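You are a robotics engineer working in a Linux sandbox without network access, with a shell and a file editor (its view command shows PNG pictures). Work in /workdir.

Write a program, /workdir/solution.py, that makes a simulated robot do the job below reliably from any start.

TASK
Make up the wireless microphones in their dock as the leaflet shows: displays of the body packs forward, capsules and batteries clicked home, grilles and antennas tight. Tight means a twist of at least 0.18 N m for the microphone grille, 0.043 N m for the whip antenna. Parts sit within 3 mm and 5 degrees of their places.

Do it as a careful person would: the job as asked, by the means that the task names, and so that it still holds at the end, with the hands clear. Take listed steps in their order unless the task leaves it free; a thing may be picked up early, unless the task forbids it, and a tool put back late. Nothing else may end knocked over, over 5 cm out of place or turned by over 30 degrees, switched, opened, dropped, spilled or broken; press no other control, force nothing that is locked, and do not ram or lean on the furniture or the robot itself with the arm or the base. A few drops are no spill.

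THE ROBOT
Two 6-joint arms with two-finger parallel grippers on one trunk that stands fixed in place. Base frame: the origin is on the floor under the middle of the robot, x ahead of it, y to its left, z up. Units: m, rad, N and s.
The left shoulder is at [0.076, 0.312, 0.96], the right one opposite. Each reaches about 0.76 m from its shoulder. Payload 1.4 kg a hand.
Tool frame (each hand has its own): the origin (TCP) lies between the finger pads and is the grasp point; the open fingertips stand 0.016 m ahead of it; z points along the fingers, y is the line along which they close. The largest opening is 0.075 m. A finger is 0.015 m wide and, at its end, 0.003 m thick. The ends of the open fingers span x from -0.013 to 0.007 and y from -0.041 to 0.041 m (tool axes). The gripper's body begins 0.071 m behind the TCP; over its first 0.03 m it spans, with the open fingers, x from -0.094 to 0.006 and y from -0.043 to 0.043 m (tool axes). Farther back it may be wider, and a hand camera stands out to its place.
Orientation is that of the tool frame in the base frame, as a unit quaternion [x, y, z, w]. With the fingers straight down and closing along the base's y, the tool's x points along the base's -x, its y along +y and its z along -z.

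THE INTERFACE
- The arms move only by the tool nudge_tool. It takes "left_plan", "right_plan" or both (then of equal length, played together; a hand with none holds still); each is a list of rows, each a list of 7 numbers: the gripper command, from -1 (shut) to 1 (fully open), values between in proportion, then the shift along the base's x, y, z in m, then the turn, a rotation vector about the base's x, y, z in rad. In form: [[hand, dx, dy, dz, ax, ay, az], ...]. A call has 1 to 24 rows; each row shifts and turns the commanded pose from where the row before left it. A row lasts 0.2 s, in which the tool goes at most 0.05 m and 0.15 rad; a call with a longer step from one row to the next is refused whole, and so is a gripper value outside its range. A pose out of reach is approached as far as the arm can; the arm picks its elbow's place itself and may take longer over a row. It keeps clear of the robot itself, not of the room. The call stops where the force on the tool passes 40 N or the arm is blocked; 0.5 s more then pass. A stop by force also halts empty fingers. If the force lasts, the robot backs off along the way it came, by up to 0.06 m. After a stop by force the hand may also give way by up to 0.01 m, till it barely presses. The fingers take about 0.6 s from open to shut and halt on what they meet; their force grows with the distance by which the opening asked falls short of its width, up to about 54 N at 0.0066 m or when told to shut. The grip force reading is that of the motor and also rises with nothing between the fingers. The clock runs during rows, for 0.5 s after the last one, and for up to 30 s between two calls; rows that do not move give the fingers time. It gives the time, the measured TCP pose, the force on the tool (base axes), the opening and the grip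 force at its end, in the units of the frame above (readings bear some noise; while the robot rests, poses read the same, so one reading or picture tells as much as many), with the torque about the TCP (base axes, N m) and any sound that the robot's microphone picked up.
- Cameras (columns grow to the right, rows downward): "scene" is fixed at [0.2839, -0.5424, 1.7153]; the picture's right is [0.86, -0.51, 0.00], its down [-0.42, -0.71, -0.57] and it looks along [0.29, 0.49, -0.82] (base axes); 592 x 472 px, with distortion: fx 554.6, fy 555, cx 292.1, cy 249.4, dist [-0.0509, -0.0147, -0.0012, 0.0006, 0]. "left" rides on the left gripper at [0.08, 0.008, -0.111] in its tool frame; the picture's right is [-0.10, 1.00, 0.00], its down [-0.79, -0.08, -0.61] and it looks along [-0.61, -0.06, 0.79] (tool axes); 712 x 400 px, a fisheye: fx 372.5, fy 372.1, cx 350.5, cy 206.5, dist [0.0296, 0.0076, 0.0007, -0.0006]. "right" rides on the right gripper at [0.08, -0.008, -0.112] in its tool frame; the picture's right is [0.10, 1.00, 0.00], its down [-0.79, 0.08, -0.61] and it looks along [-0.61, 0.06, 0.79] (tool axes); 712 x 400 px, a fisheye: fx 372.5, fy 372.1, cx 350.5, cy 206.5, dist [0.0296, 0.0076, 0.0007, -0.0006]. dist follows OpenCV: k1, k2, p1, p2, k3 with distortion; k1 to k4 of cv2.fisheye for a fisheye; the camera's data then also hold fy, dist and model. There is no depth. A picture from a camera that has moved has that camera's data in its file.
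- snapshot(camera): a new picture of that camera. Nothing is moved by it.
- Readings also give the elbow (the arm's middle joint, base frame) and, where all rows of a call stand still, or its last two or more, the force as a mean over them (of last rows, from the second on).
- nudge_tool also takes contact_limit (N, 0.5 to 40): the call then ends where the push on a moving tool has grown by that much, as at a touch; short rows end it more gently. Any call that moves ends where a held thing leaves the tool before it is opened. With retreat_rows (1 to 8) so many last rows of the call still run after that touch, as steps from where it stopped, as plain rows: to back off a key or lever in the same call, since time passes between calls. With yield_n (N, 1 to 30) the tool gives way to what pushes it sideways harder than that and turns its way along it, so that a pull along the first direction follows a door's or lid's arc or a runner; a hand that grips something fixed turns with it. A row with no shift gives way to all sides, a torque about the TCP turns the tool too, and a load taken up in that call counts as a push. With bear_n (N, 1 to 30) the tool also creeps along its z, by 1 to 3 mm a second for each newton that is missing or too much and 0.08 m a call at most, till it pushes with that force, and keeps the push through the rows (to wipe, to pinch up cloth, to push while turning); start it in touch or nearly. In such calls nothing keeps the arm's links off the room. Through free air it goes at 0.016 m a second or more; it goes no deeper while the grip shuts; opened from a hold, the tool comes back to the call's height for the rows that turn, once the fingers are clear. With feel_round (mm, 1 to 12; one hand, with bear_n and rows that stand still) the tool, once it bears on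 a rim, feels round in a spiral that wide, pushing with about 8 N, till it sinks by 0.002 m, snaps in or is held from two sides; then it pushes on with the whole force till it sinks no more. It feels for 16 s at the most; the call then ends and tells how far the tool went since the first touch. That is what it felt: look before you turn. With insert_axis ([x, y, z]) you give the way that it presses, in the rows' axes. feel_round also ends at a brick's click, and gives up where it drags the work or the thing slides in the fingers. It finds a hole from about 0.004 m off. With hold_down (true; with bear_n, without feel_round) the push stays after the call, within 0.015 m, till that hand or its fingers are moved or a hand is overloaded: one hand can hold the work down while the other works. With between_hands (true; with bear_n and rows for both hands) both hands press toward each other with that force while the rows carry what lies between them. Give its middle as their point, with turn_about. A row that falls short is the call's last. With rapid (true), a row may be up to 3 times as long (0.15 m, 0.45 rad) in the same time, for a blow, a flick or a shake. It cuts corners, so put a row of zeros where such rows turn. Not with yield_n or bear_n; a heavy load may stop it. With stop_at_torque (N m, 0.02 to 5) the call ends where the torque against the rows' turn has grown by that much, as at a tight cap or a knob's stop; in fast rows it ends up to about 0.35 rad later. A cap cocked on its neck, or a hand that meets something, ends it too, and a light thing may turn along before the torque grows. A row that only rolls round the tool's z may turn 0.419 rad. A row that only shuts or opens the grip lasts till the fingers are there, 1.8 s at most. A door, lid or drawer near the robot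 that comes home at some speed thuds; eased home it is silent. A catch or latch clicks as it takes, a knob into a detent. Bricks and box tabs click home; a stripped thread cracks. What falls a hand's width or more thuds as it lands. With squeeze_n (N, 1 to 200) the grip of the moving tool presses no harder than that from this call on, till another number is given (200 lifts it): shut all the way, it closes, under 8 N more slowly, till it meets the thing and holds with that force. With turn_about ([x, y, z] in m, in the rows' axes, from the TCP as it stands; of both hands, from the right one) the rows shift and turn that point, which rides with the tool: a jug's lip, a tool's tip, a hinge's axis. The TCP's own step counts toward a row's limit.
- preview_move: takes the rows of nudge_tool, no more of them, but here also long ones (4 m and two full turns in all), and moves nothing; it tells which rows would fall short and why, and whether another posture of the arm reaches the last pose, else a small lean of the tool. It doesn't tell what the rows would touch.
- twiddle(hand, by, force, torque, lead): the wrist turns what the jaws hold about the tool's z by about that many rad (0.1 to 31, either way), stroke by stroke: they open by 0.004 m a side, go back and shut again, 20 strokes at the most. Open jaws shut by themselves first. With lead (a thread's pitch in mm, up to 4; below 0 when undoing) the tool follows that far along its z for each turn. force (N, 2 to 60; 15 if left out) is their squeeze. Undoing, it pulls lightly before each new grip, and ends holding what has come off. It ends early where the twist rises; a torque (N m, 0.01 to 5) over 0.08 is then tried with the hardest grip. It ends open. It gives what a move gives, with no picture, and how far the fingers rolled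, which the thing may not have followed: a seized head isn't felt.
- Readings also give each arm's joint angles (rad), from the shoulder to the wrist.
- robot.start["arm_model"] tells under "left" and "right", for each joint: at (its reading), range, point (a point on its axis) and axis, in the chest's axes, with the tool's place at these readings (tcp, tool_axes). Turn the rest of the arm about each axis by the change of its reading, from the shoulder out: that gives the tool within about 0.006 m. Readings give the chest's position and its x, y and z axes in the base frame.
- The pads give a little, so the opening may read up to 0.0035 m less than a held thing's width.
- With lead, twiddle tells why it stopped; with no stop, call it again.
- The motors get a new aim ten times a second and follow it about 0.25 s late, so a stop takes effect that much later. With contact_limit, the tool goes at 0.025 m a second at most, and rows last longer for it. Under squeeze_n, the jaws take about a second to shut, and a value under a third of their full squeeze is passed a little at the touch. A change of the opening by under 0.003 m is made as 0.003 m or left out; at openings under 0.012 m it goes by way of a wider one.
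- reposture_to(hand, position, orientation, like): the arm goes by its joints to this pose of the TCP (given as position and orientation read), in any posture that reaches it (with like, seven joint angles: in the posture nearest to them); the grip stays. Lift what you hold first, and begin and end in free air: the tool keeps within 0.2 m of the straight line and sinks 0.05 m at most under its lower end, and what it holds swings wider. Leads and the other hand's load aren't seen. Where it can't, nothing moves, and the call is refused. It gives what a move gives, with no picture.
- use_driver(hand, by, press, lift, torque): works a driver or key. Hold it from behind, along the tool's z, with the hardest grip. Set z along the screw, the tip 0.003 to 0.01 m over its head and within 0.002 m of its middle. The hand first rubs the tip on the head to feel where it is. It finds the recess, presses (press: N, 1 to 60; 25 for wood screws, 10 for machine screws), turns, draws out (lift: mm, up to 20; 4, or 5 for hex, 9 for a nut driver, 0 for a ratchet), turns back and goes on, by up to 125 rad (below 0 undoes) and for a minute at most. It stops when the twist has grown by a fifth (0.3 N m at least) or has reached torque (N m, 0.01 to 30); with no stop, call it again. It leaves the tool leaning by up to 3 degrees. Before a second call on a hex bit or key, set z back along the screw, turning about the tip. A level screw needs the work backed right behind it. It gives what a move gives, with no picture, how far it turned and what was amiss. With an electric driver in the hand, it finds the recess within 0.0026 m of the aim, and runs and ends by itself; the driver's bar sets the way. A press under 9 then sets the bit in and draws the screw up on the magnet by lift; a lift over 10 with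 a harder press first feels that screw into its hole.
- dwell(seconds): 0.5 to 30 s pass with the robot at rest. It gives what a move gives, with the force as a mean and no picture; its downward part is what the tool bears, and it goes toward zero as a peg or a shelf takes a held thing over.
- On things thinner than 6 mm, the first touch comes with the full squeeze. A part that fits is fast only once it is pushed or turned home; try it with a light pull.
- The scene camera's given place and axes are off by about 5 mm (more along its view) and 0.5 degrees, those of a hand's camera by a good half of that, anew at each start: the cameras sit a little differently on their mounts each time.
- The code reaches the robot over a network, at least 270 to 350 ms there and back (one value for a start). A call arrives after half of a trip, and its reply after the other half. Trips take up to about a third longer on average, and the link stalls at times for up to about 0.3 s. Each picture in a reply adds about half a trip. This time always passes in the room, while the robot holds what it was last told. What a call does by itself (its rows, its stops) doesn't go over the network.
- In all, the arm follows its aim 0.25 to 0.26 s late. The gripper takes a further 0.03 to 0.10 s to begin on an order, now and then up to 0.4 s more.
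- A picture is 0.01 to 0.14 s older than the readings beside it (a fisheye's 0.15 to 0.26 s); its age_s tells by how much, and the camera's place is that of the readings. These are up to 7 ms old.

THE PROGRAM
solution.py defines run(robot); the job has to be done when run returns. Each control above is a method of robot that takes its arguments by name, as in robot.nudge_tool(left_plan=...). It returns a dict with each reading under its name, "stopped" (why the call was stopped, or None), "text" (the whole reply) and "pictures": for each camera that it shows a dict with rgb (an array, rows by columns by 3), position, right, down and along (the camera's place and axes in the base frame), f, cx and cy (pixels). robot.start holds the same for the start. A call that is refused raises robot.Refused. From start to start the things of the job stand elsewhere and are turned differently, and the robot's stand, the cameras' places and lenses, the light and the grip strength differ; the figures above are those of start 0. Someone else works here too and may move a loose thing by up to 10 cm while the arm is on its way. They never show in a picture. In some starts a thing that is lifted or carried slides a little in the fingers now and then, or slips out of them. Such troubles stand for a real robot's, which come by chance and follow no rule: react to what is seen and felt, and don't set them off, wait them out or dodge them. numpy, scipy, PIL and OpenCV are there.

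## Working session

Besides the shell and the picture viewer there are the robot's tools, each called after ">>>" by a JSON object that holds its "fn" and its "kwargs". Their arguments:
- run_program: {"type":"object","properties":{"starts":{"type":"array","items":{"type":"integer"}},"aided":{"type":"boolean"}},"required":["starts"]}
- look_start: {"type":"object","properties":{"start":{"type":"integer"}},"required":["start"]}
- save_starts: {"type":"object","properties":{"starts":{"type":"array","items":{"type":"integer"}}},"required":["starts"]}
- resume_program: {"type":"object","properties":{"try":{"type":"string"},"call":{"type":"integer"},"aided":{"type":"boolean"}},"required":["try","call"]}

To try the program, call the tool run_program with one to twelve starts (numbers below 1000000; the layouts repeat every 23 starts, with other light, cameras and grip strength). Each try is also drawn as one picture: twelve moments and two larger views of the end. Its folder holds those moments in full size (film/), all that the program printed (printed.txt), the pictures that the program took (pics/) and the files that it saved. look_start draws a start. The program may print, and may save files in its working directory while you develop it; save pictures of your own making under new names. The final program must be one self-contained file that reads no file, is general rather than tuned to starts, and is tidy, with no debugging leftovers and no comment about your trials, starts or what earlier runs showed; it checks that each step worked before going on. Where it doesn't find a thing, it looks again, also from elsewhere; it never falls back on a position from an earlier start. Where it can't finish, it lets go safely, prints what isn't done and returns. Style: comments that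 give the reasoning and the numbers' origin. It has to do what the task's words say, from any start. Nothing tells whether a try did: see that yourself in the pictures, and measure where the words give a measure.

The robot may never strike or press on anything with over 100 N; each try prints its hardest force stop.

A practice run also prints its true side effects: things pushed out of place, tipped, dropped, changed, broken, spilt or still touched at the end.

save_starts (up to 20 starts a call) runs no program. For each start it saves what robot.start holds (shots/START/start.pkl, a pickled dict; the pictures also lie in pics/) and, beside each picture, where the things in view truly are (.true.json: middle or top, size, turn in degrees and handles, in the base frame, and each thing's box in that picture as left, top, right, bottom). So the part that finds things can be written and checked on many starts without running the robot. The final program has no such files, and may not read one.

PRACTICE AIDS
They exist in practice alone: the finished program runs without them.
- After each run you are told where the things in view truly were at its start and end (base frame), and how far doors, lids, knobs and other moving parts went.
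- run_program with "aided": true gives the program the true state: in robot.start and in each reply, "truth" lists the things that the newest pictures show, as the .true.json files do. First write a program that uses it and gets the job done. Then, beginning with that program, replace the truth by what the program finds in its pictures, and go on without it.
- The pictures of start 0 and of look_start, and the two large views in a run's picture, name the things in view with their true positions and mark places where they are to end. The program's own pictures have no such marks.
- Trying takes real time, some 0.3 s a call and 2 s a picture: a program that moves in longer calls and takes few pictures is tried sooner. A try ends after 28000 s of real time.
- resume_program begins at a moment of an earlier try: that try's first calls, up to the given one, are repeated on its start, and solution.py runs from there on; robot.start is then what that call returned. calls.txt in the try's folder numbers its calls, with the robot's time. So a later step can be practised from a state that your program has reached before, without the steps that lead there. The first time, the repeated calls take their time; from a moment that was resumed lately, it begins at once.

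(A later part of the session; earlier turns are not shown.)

View /workdir/view/a.png

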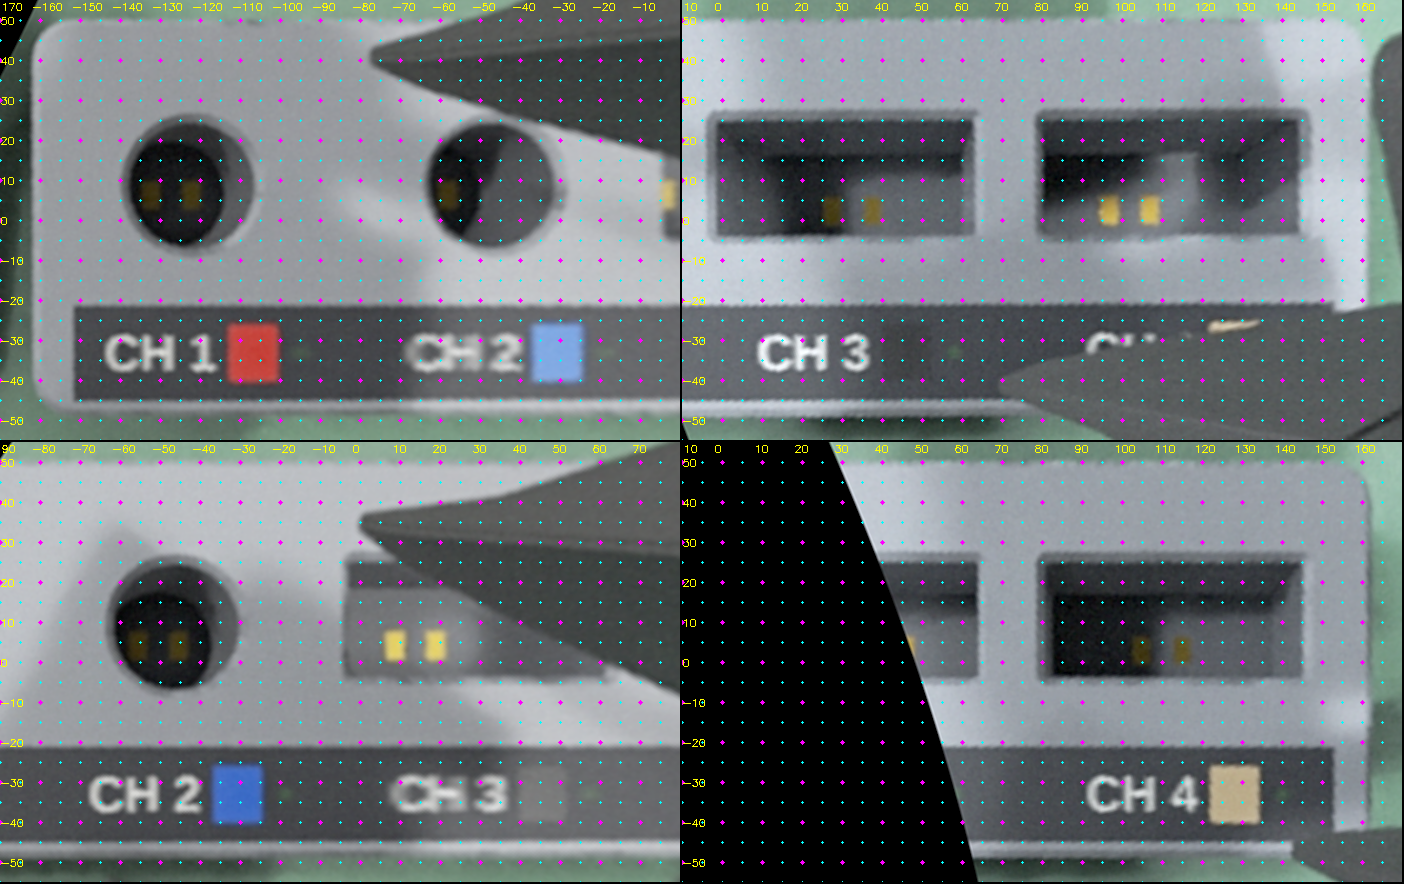

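```bash
cd /workdir && python3 dev/rect.py 023 4 5 46:beige:z81:-38,38,-22,22 51:black:z81:-38,38,-22,22 48:beige:y12:-38,38,-5,95 49:beige:x32:-25,25,-5,95 47:beige:y12:-38,38,-5,95 52:black:y-12:-38,38,-5,95 53:black:y-12:-38,38,-5,95 55:black:y-12:-38,38,-5,95
```

```text
(no output)
```

View /workdir/view/a.png

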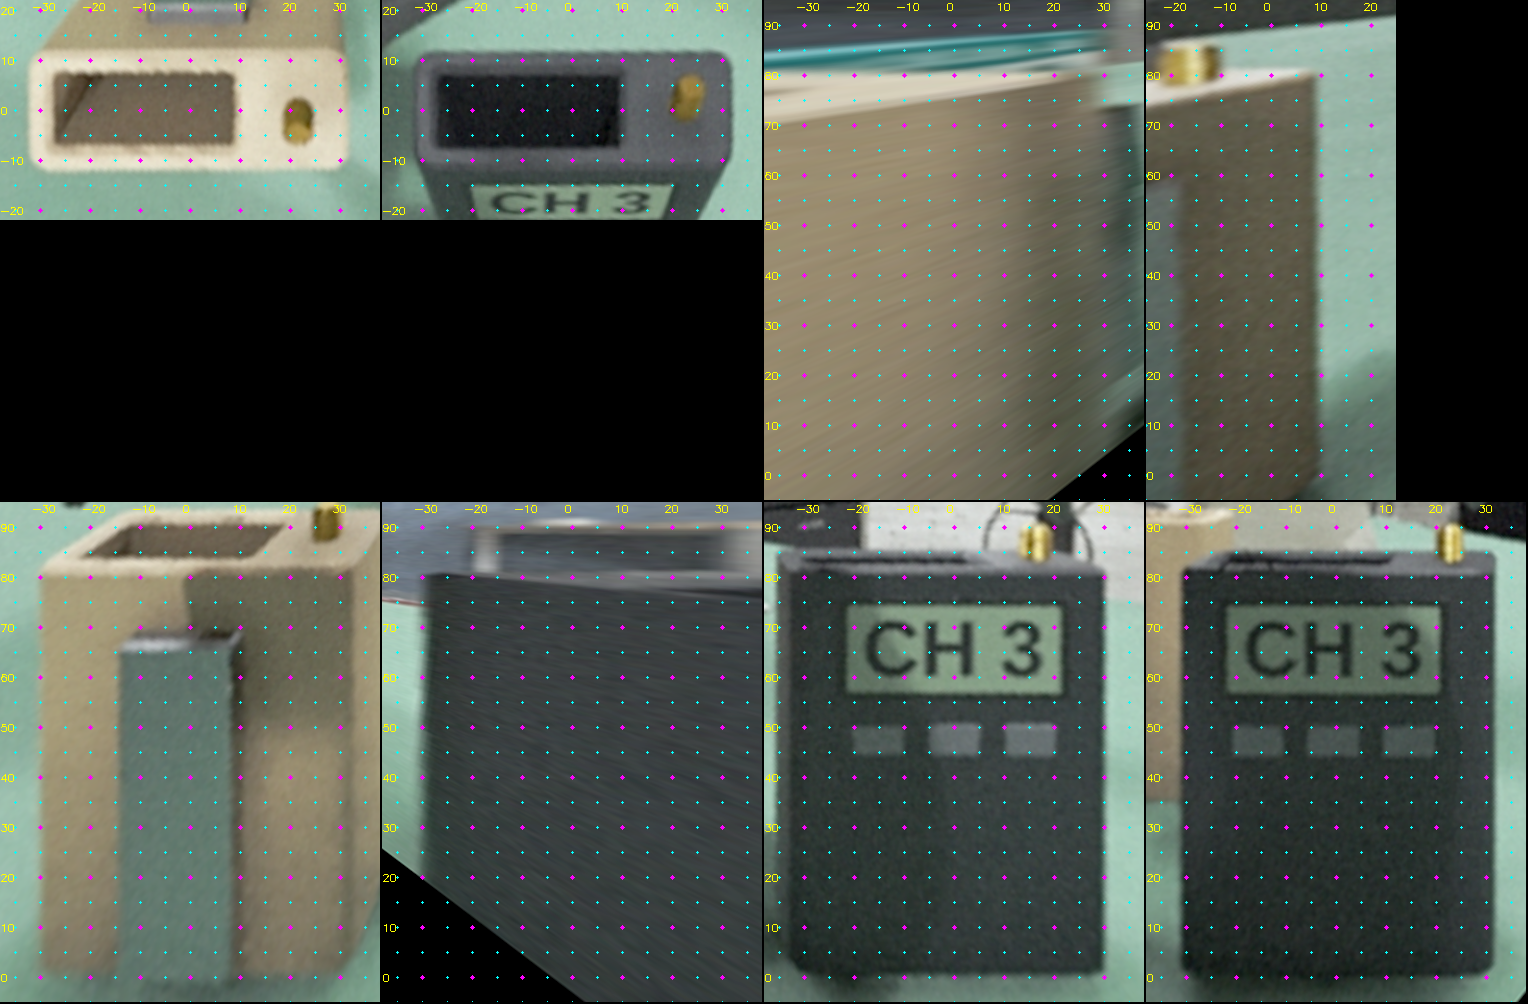

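```bash
cd /workdir && ls -la . src dev && wc -l src/*.py dev/*.py
```

```text
.:
total 124
drwxr-xr-x 10 agent agent  4096 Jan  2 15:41 .
drwxr-xr-x 22 root  root   4096 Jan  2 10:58 ..
drwxr-xr-x  2 agent agent  4096 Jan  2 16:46 __pycache__
drwxr-xr-x  2 agent agent  4096 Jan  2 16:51 dev
drwxr-xr-x  2 agent agent  4096 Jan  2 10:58 pics
drwxr-xr-x 24 agent agent  4096 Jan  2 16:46 runs
drwxr-xr-x 25 agent agent  4096 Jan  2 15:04 shots
-rw-r--r--  1 agent agent 76545 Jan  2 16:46 solution.py
drwxr-xr-x  2 agent agent  4096 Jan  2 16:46 src
drwxr-xr-x  3 agent agent  4096 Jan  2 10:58 start0
drwxr-xr-x  2 agent agent  4096 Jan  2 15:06 view

dev:
total 44272
drwxr-xr-x  2 agent agent     4096 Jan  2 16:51 .
drwxr-xr-x 10 agent agent     4096 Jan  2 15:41 ..
-rw-r--r--  1 agent agent      844 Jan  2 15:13 an1.py
-rw-r--r--  1 agent agent      690 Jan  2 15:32 an10.py
-rw-r--r--  1 agent agent     2317 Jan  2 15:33 an11.py
-rw-r--r--  1 agent agent     2521 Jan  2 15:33 an12.py
-rw-r--r--  1 agent agent      935 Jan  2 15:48 an13.py
-rw-r--r--  1 agent agent      944 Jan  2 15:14 an2.py
-rw-r--r--  1 agent agent     1034 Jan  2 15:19 an3.py
-rw-r--r--  1 agent agent     2394 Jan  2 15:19 an4.py
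-rw-r--r--  1 agent agent     1423 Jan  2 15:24 an4b.py
-rw-r--r--  1 agent agent     2141 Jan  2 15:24 an5.py
-rw-r--r--  1 agent agent     1197 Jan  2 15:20 an6.py
-rw-r--r--  1 agent agent     1214 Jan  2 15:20 an7.py
-rw-r--r--  1 agent agent     1847 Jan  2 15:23 an8.py
-rw-r--r--  1 agent agent     1443 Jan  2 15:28 an9.py
-rwxr-xr-x  1 agent agent      107 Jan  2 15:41 build.sh
-rw-r--r--  1 agent agent      879 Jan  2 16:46 common.py
-rw-r--r--  1 agent agent     1667 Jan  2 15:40 crops.py
-rw-r--r--  1 agent agent     5307 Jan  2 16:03 dbg.py
-rw-r--r--  1 agent agent     1549 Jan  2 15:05 geo.py
-rw-r--r--  1 agent agent     1630 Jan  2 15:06 kin.py
-rw-r--r--  1 agent agent      685 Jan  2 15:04 mont.py
-rw-r--r--  1 agent agent      625 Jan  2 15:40 offline.py
-rw-r--r--  1 agent agent      612 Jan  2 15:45 ovs.py
-rw-r--r--  1 agent agent     3172 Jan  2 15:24 parts0.py
-rw-r--r--  1 agent agent     1238 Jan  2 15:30 plot.py
-rw-r--r--  1 agent agent 44625047 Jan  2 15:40 posed17.pkl
-rw-r--r--  1 agent agent   496565 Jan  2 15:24 poses.pkl
-rw-r--r--  1 agent agent     1556 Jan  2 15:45 profile.py
-rw-r--r--  1 agent agent     1926 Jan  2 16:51 rect.py
-rw-r--r--  1 agent agent     4031 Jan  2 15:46 shapefit.py
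-rw-r--r--  1 agent agent      928 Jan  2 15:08 sheet.py
-rw-r--r--  1 agent agent      476 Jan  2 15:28 t1.py
-rw-r--r--  1 agent agent     1034 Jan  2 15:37 t2.py
-rw-r--r--  1 agent agent     1170 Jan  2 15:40 t3.py
-rw-r--r--  1 agent agent      782 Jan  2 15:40 t4.py
-rw-r--r--  1 agent agent      830 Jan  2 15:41 t5.py
-rw-r--r--  1 agent agent     1104 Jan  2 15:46 t6.py
-rw-r--r--  1 agent agent      966 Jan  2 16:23 t7.py
-rw-r--r--  1 agent agent     9234 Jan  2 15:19 track0.py
-rw-r--r--  1 agent agent      603 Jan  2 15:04 truth_tab.py
-rw-r--r--  1 agent agent     1548 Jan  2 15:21 x1.py
-rw-r--r--  1 agent agent     1339 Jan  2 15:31 x2.py
-rw-r--r--  1 agent agent     2448 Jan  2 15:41 x3.py
-rw-r--r--  1 agent agent     2586 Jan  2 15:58 x4.py
-rw-r--r--  1 agent agent     1099 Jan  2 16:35 x5.py
-rw-r--r--  1 agent agent     1959 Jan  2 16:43 x6.py
-rw-r--r--  1 agent agent     1156 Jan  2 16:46 x7.py
-rw-r--r--  1 agent agent     1184 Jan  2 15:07 x_base.py

src:
total 92
drwxr-xr-x  2 agent agent  4096 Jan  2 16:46 .
drwxr-xr-x 10 agent agent  4096 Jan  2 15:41 ..
-rw-r--r--  1 agent agent  5223 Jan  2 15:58 a_geometry.py
-rw-r--r--  1 agent agent  9535 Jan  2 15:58 b_shapes.py
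-rw-r--r--  1 agent agent 15044 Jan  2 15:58 c_vision.py
-rw-r--r--  1 agent agent 10406 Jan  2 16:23 d_arm.py
-rw-r--r--  1 agent agent 10406 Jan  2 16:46 e_world.py
-rw-r--r--  1 agent agent 10350 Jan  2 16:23 f_plan.py
-rw-r--r--  1 agent agent  8239 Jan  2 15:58 g_skills.py
   150 src/a_geometry.py
   179 src/b_shapes.py
   305 src/c_vision.py
   201 src/d_arm.py
   194 src/e_world.py
   208 src/f_plan.py
   159 src/g_skills.py
    18 dev/an1.py
    13 dev/an10.py
    29 dev/an11.py
    33 dev/an12.py
    19 dev/an13.py
    19 dev/an2.py
    18 dev/an3.py
    38 dev/an4.py
    31 dev/an4b.py
    30 dev/an5.py
    18 dev/an6.py
    15 dev/an7.py
    30 dev/an8.py
    28 dev/an9.py
    12 dev/common.py
    26 dev/crops.py
    83 dev/dbg.py
    32 dev/geo.py
    29 dev/kin.py
    15 dev/mont.py
    12 dev/offline.py
     9 dev/ovs.py
    40 dev/parts0.py
    18 dev/plot.py
    14 dev/profile.py
    22 dev/rect.py
    56 dev/shapefit.py
    19 dev/sheet.py
    10 dev/t1.py
    12 dev/t2.py
    14 dev/t3.py
    12 dev/t4.py
     9 dev/t5.py
     8 dev/t6.py
    15 dev/t7.py
   158 dev/track0.py
    13 dev/truth_tab.py
    26 dev/x1.py
    22 dev/x2.py
    37 dev/x3.py
    42 dev/x4.py
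    18 dev/x5.py
    32 dev/x6.py
    19 dev/x7.py
    19 dev/x_base.py
  2588 total
```

```bash
cd /workdir && cat src/a_geometry.py src/b_shapes.py
```

```text
from functools import cached_property
from itertools import islice

import cv2
import numpy as np
from scipy.spatial import ConvexHull
from scipy.spatial.transform import Rotation

# ----------------------------------------------------------------------------
# Poses: 4 x 4 matrices, or stacks of them
# ----------------------------------------------------------------------------
MM = 0.001
DEG = np.pi / 180
UP = np.array([0.0, 0.0, 1.0])


def shift(*xyz):
    p = np.asarray(xyz[0], float) if len(xyz) == 1 else np.stack(np.broadcast_arrays(*xyz), -1)
    T = np.zeros(p.shape[:-1] + (4, 4)) + np.eye(4)
    T[..., :3, 3] = p
    return T


def turn(axis, angle):
    angle = np.asarray(angle, float)
    i, j = (axis + 1) % 3, (axis + 2) % 3
    T = np.zeros(angle.shape + (4, 4)) + np.eye(4)
    T[..., i, i] = T[..., j, j] = np.cos(angle)
    T[..., j, i] = np.sin(angle)
    T[..., i, j] = -np.sin(angle)
    return T


def rot_x(angle):
    return turn(0, angle)


def rot_y(angle):
    return turn(1, angle)


def rot_z(angle):
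    return turn(2, angle)


def pose(R, p):
    T = shift(p)
    T[..., :3, :3] = R
    return T


def inverse(T):
    R = np.swapaxes(T[..., :3, :3], -1, -2)
    return pose(R, -(R @ T[..., :3, 3:])[..., 0])


def place(T, points):
    return np.asarray(points, float) @ np.swapaxes(T[..., :3, :3], -1, -2) + (
        T[..., None, :3, 3] if T.ndim > 2 else T[:3, 3])


def unit(v):
    v = np.asarray(v, float)
    return v / (np.linalg.norm(v, axis=-1, keepdims=True) + 1e-12)


def small_move(d):
    """The pose of a shift d[:3] and a rotation vector d[3:]."""
    return pose(Rotation.from_rotvec(d[3:]).as_matrix(), d[:3])


def gap(A, B):
    """Shift and rotation vector, in base axes, that lead from pose B to pose A."""
    return np.r_[A[:3, 3] - B[:3, 3], Rotation.from_matrix(A[:3, :3] @ B[:3, :3].T).as_rotvec()]


def moved(T, d):
    """T after a shift and a turn about its own origin, both in base axes."""
    return pose(Rotation.from_rotvec(d[3:]).as_matrix() @ T[:3, :3], T[:3, 3] + d[:3])


def wrap(angle):
    return (angle + np.pi) % (2 * np.pi) - np.pi


def angle_between(a, b):
    return np.arccos(np.clip(np.sum(unit(a) * unit(b), -1), -1, 1))


# ----------------------------------------------------------------------------
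# The arm. The numbers are those of robot.start["arm_model"]: a turntable,
# three parallel joints (shoulder, elbow, pitch), a sideways joint and a roll.
# ----------------------------------------------------------------------------
BASE = {'left': np.array([0.06, 0.3, 0.96]), 'right': np.array([0.06, -0.3, 0.96])}
SHOULDER_OUT, UPPER_ARM, FOREARM, WRIST_LINK = 0.02, 0.264, 0.2522, 0.0738
ELBOW_BEND = 0.2402
TCP_FROM_WRIST = np.array([0.044, 0.0, 0.1665])
JOINT_LOW = np.array([-2.5, -1.536, ELBOW_BEND, -1.536, -1.536, -2.059])
JOINT_HIGH = np.array([2.5, 2.059, 3.054, 1.536, 1.536, 2.059])
DOWN = np.diag([-1.0, 1.0, -1.0, 1.0])


def joints_for(side, T):
    """Joint angles for tool poses. Out of reach, the elbow reads below its range."""
    R = T[..., :3, :3]
    w = T[..., :3, 3] - R @ TCP_FROM_WRIST - BASE[side]
    heading = np.arctan2(w[..., 1], w[..., 0])
    R = rot_z(-heading)[..., :3, :3] @ R
    sideways = np.arcsin(np.clip(R[..., 1, 2], -1, 1))
    pitch = np.arctan2(R[..., 0, 2], R[..., 2, 2]) % (2 * np.pi)
    roll = np.arctan2(R[..., 1, 0], R[..., 1, 1])
    r = np.hypot(w[..., 0], w[..., 1]) - SHOULDER_OUT - WRIST_LINK * np.sin(pitch)
    z = w[..., 2] - WRIST_LINK * np.cos(pitch)
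    cos = (r * r + z * z - UPPER_ARM ** 2 - FOREARM ** 2) / (2 * UPPER_ARM * FOREARM)
    bend = np.arccos(np.clip(cos, -1, 1))
    shoulder = np.arctan2(r, z) - np.arctan2(FOREARM * np.sin(bend), UPPER_ARM + FOREARM * np.cos(bend))
    elbow = bend + ELBOW_BEND - np.maximum(cos - 1, 0)
    return np.stack([heading, shoulder, elbow, pitch - shoulder - elbow, sideways, roll], -1)


def arm_frames(side, q):
    """Frames at the shoulder, elbow, pitch joint, wrist centre and TCP."""
    q = np.moveaxis(np.asarray(q, float), -1, 0)
    shoulder = shift(BASE[side]) @ rot_z(q[0]) @ shift(SHOULDER_OUT, 0, 0) @ rot_y(q[1])
    elbow = shoulder @ shift(0, 0, UPPER_ARM) @ rot_y(q[2] - ELBOW_BEND)
    pitch = elbow @ shift(0, 0, FOREARM) @ rot_y(q[3] + ELBOW_BEND)
    wrist = pitch @ shift(0, 0, WRIST_LINK) @ rot_x(-q[4])
    return shoulder, elbow, pitch, wrist, wrist @ rot_z(q[5]) @ shift(TCP_FROM_WRIST)


def tool_at(side, q):
    return arm_frames(side, q)[-1]


def jacobian(side, q):
    """Shift and turn of the tool, in base axes, for each joint."""
    shoulder, elbow, pitch, wrist, tool = arm_frames(side, q)
    axes = np.array([UP, shoulder[:3, 1], elbow[:3, 1], pitch[:3, 1], -wrist[:3, 0], wrist[:3, 2]])
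    points = np.array([BASE[side]] + [f[:3, 3] for f in (shoulder, elbow, pitch, wrist, wrist)])
    return np.vstack([np.cross(axes, tool[:3, 3] - points).T, axes.T])


def joint_room(q):
    """How far the nearest joint is from the end of its range."""
    return np.minimum(q - JOINT_LOW, JOINT_HIGH - q).min(-1)


def leaning(heading, tilt):
    """The tool with level jaws, tilted from straight down toward that heading."""
    return rot_z(heading) @ rot_y(-np.asarray(tilt)) @ DOWN


# ----------------------------------------------------------------------------
# Shapes: convex solids, given in mm, that serve both to predict what a camera
# sees and to keep the hands clear of things
# ----------------------------------------------------------------------------
class Solid:
    """A convex solid. `trust` weighs its edges in a fit; a `flat` one is only a print on another.

    Only on large pale things do the `creases` between two faces show well enough to be used.
    """

    def __init__(self, corners, colour, rounding=(0, 0), trust=1.0, flat=False, creases=False):
        corners = np.asarray(corners, float) * MM
        hull = ConvexHull(corners)
        face, planes = np.full(len(hull.equations), -1), []
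        for i, plane in enumerate(hull.equations):
            if face[i] < 0:
                face[(hull.equations[:, :3] @ plane[:3] > 1 - 1e-7) & (face < 0)] = len(planes)
                planes.append(plane)
        planes = np.array(planes)
        self.normals, self.offsets = planes[:, :3], -planes[:, 3]
        edges = np.array([(*np.delete(hull.simplices[i], k), face[i], face[j])
                          for i in range(len(face)) for k, j in enumerate(hull.neighbors[i])
                          if face[i] < face[j]])
        self.ends, self.faces = corners[edges[:, :2]], edges[:, 2:]
        self.sharp = np.prod(self.normals[self.faces], 1).sum(1) < 0.5
        self.triangles = corners[hull.simplices]
        self.centre = (corners.max(0) + corners.min(0)) / 2
        self.half = corners.max(0) - self.centre
        self.radius = np.linalg.norm(corners - self.centre, axis=1).max()
        self.rounding = np.array(rounding) * MM
        self.colour, self.trust, self.flat, self.creases = np.array(colour, float), trust, flat, creases

    def hits(self, origin, rays):
        """Which rays meet the solid, how far off, and on which face."""
        to_centre = self.centre - origin
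        along = rays @ to_centre
        near = np.nonzero((to_centre @ to_centre - along ** 2 < self.radius ** 2) & (along > -self.radius))[0]
        slope = rays[near] @ self.normals.T
        slope[np.abs(slope) < 1e-12] = 1e-12
        reach = (self.offsets - self.normals @ origin) / slope
        entry = np.where(slope < 0, reach, -np.inf)
        face = entry.argmax(1)
        first = entry[np.arange(len(near)), face]
        met = (first > 0) & (first < np.where(slope > 0, reach, np.inf).min(1))
        return near[met], first[met], face[met]

    def outline(self, eye):
        a, b = (self.normals @ eye > self.offsets)[self.faces].T
        return self.ends[(a != b) | (a & b & self.sharp & self.creases)]

    def distance(self, points):
        """Signed distance to the solid's bounding box, rounded in plan and all over."""
        in_plan, all_over = self.rounding
        d = np.abs(points - self.centre) - self.half + all_over
        x, y = d[..., 0] + in_plan, d[..., 1] + in_plan
        r = np.hypot(np.maximum(x, 0), np.maximum(y, 0)) + np.minimum(np.maximum(x, y), 0) - in_plan
        z = d[..., 2]
        return np.hypot(np.maximum(r, 0), np.maximum(z, 0)) + np.minimum(np.maximum(r, z), 0) - all_over


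def loop(half_x, half_y, corner, z, at=(0, 0), steps=6):
    a = (np.arange(4 * steps) + 0.5) * np.pi / (2 * steps)
    r = corner / np.sqrt(np.cos(np.pi / (4 * steps)))  # the polygon straddles the true arc
    return np.c_[at[0] + np.sign(np.cos(a)) * (half_x - corner) + r * np.cos(a),
                 at[1] + np.sign(np.sin(a)) * (half_y - corner) + r * np.sin(a), np.full(4 * steps, z)]


def lathe(profile, colour, at=(0, 0), **options):
    options.setdefault('rounding', (max(r for r, _ in profile), 0))
    return Solid(np.vstack([loop(r, r, r, z, at) for r, z in profile]), colour, **options)


def tube(radius, z0, z1, colour, **options):
    return lathe([(radius, z0), (radius, z1)], colour, **options)


def block(half_x, half_y, corner, z0, z1, colour, **options):
    corners = [loop(half_x, half_y, corner, z, steps=3) for z in (z0, z1)]
    return Solid(np.vstack(corners), colour, (corner, 0), **options)


def brick(xs, ys, zs, colour, **options):
    return Solid([(x, y, z) for x in xs for y in ys for z in zs], colour, **options)


def spot(radius, z, colour, **options):
    return tube(radius, z - 0.05, z + 0.05, colour, flat=True, **options)


def patch(xs, ys, z, colour, **options):
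    return brick(xs, ys, (z - 0.05, z + 0.05), colour, flat=True, **options)


def skin(solids, spacing):
    """Points spread over the solids; `spacing` gives their distance at each place."""
    rng = np.random.default_rng(0)
    triangles = np.vstack([s.triangles for s in solids if not s.flat])
    area = np.linalg.norm(np.cross(triangles[:, 1] - triangles[:, 0], triangles[:, 2] - triangles[:, 0]), axis=1)
    picked = triangles[rng.choice(len(area), 3000, p=area / area.sum())]
    edges = np.vstack([s.ends[s.sharp] for s in solids if not s.flat])
    along = np.linspace(0.1, 0.9, 9)[:, None, None]
    pool = np.vstack([triangles.reshape(-1, 3), (edges[:, 0] * along + edges[:, 1] * (1 - along)).reshape(-1, 3),
                      np.einsum('nk,nkd->nd', rng.dirichlet(np.ones(3), len(picked)), picked)])
    points = []
    while len(pool):
        points.append(pool[0])
        pool = pool[np.linalg.norm(pool - pool[0], axis=1) > spacing(pool[0])]
    return np.array(points)


class Shape:
    def __init__(self, name, solids):
        self.name, self.solids = name, solids
        low = np.min([s.centre - s.half for s in solids], 0)
        high = np.max([s.centre + s.half for s in solids], 0)
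        self.centre, self.size = (low + high) / 2, high - low
        self.radius = max(np.linalg.norm(s.centre - self.centre) + s.radius for s in solids)
        self.skin = skin(solids, lambda p: max(6 * MM, self.radius / 8))

    def distance(self, points):
        return np.min([s.distance(points) for s in self.solids if not s.flat], 0)


# Sizes and colours are measured from close pictures of the parts. Each part's frame has its origin in
# the middle of its foot and z up its length, as it stands when assembled.
TABLE_Z = 0.742
TABLE_COLOUR = np.array([105.0, 155.0, 120.0])
GOLD, HOLE = (175, 135, 35), (30, 30, 32)
SOCKETS, POCKETS, DOCK_TOP = ((-122, 8), (-46, 8)), ((30, 8), (112, 8)), 46

# The label strip lies along the dock's -y side; its coloured squares tell the channels apart.
DOCK = Shape('dock', [block(162, 50, 12, 0, DOCK_TOP, (165, 170, 182), creases=True),
                      patch((-152, 152), (-45, -21), DOCK_TOP, (58, 58, 64))]
             + [spot(17, DOCK_TOP, HOLE, at=at, trust=0.5) for at in SOCKETS]
             + [patch((x - 33.5, x + 33.5), (-6, 23), DOCK_TOP, HOLE, trust=0.5) for x, _ in POCKETS]
             + [patch((x + 8.5, x + 21.5), (-40.5, -25.5), DOCK_TOP + 0.1, colour)
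                for x, colour in ((-122, (215, 65, 60)), (-46, (65, 115, 220)), (112, (210, 195, 165)))])
HOLDER = Shape('holder', [block(84.3, 28.2, 4, 0, 15.7, (225, 223, 220), creases=True)]
               + [patch((x - 8, x + 8), (-19, 19), 15.7, (130, 130, 125), trust=0.5) for x in (18, 62)])
HANDLE = Shape('handle', [lathe([(15, 0), (17, 135)], (55, 55, 62)),
                          lathe([(12.4, 135), (12.4, 153.5), (11, 155.5)], (150, 155, 160)), tube(4.4, 155.5, 163, GOLD)])
RED_RING = Shape('red ring', [tube(17.5, 0, 12, (200, 45, 35)), spot(13.5, 12, (90, 70, 55), trust=0.5)])
BLUE_RING = Shape('blue ring', [tube(17.5, 0, 12, (45, 100, 210)), spot(13.5, 12, (45, 80, 110), trust=0.5)])
CAPSULE = Shape('capsule', [tube(10, 0, 7, (45, 45, 48)), lathe([(10, 7), (10, 24), (8, 26)], GOLD)])
GRILLE = Shape('grille', [lathe([(17.5, 13), (20.6, 17), (23, 23), (23.6, 31), (23.1, 39), (21, 46), (15.3, 52), (4, 56)],
                                (50, 50, 56), rounding=(7, 16)), tube(17.3, 0, 13, (85, 115, 95), trust=0.3)])
ANTENNA = Shape('antenna', [lathe([(6.4, 0), (6.4, 30), (2.1, 39)], (15, 15, 15)), tube(2, 39, 84, (15, 15, 15))])
BATTERY = Shape('battery', [block(18, 7, 2, 0, 49, (225, 222, 218)), block(18, 7, 2, 49, 63, (240, 85, 45))])


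def body_pack(name, colour):
    """The display is on the -y face and the belt clip on the +y face."""
    return Shape(name, [block(32, 12, 3, 0, 81, colour), tube(3, 81, 89, GOLD, at=(21.5, 0)),
                        patch((-27.5, 9.5), (-7, 7), 81, (20, 18, 15)),
                        brick((-22, 22), (-12.1, -12), (57, 73), (125, 150, 115), flat=True),
                        brick((-11, 11), (12, 16), (6, 70), (105, 115, 110), trust=0.5)])


BLACK_PACK, BEIGE_PACK = body_pack('black pack', (42, 42, 42)), body_pack('beige pack', (205, 170, 120))

# The gripper, in the tool frame. A finger's y counts from its pad.
HAND_COLOUR = (38, 38, 38)


def finger(sign):
    def section(z, back, inner, outer):
        return [(x, sign * y, z) for x in (6.5, back) for y in (inner, outer)]
    tip, kink = section(16.5, -3.5, 0, 2.5), section(-8, -22.5, 1, 8)
    root = section(-49, -54, 4.4, 25) + section(-60, -62, 4.8, 25)
    return Shape('finger', [Solid(tip + kink, HAND_COLOUR), Solid(kink + root, HAND_COLOUR, trust=0),
                            brick((-94, 5 if sign > 0 else -45), (-sign * 5, sign * 25), (-72, -60), HAND_COLOUR, trust=0)])


FINGERS = [finger(-1), finger(1)]
PALM = Shape('palm', [brick((-94, 6), (-45, 45), (-101, -72), HAND_COLOUR, trust=0)])
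FINGER_SKINS = [skin(f.solids, lambda p: 4 * MM + 0.14 * np.linalg.norm(p)) for f in FINGERS]
PALM_SKIN = skin(PALM.solids, lambda p: 18 * MM)
```

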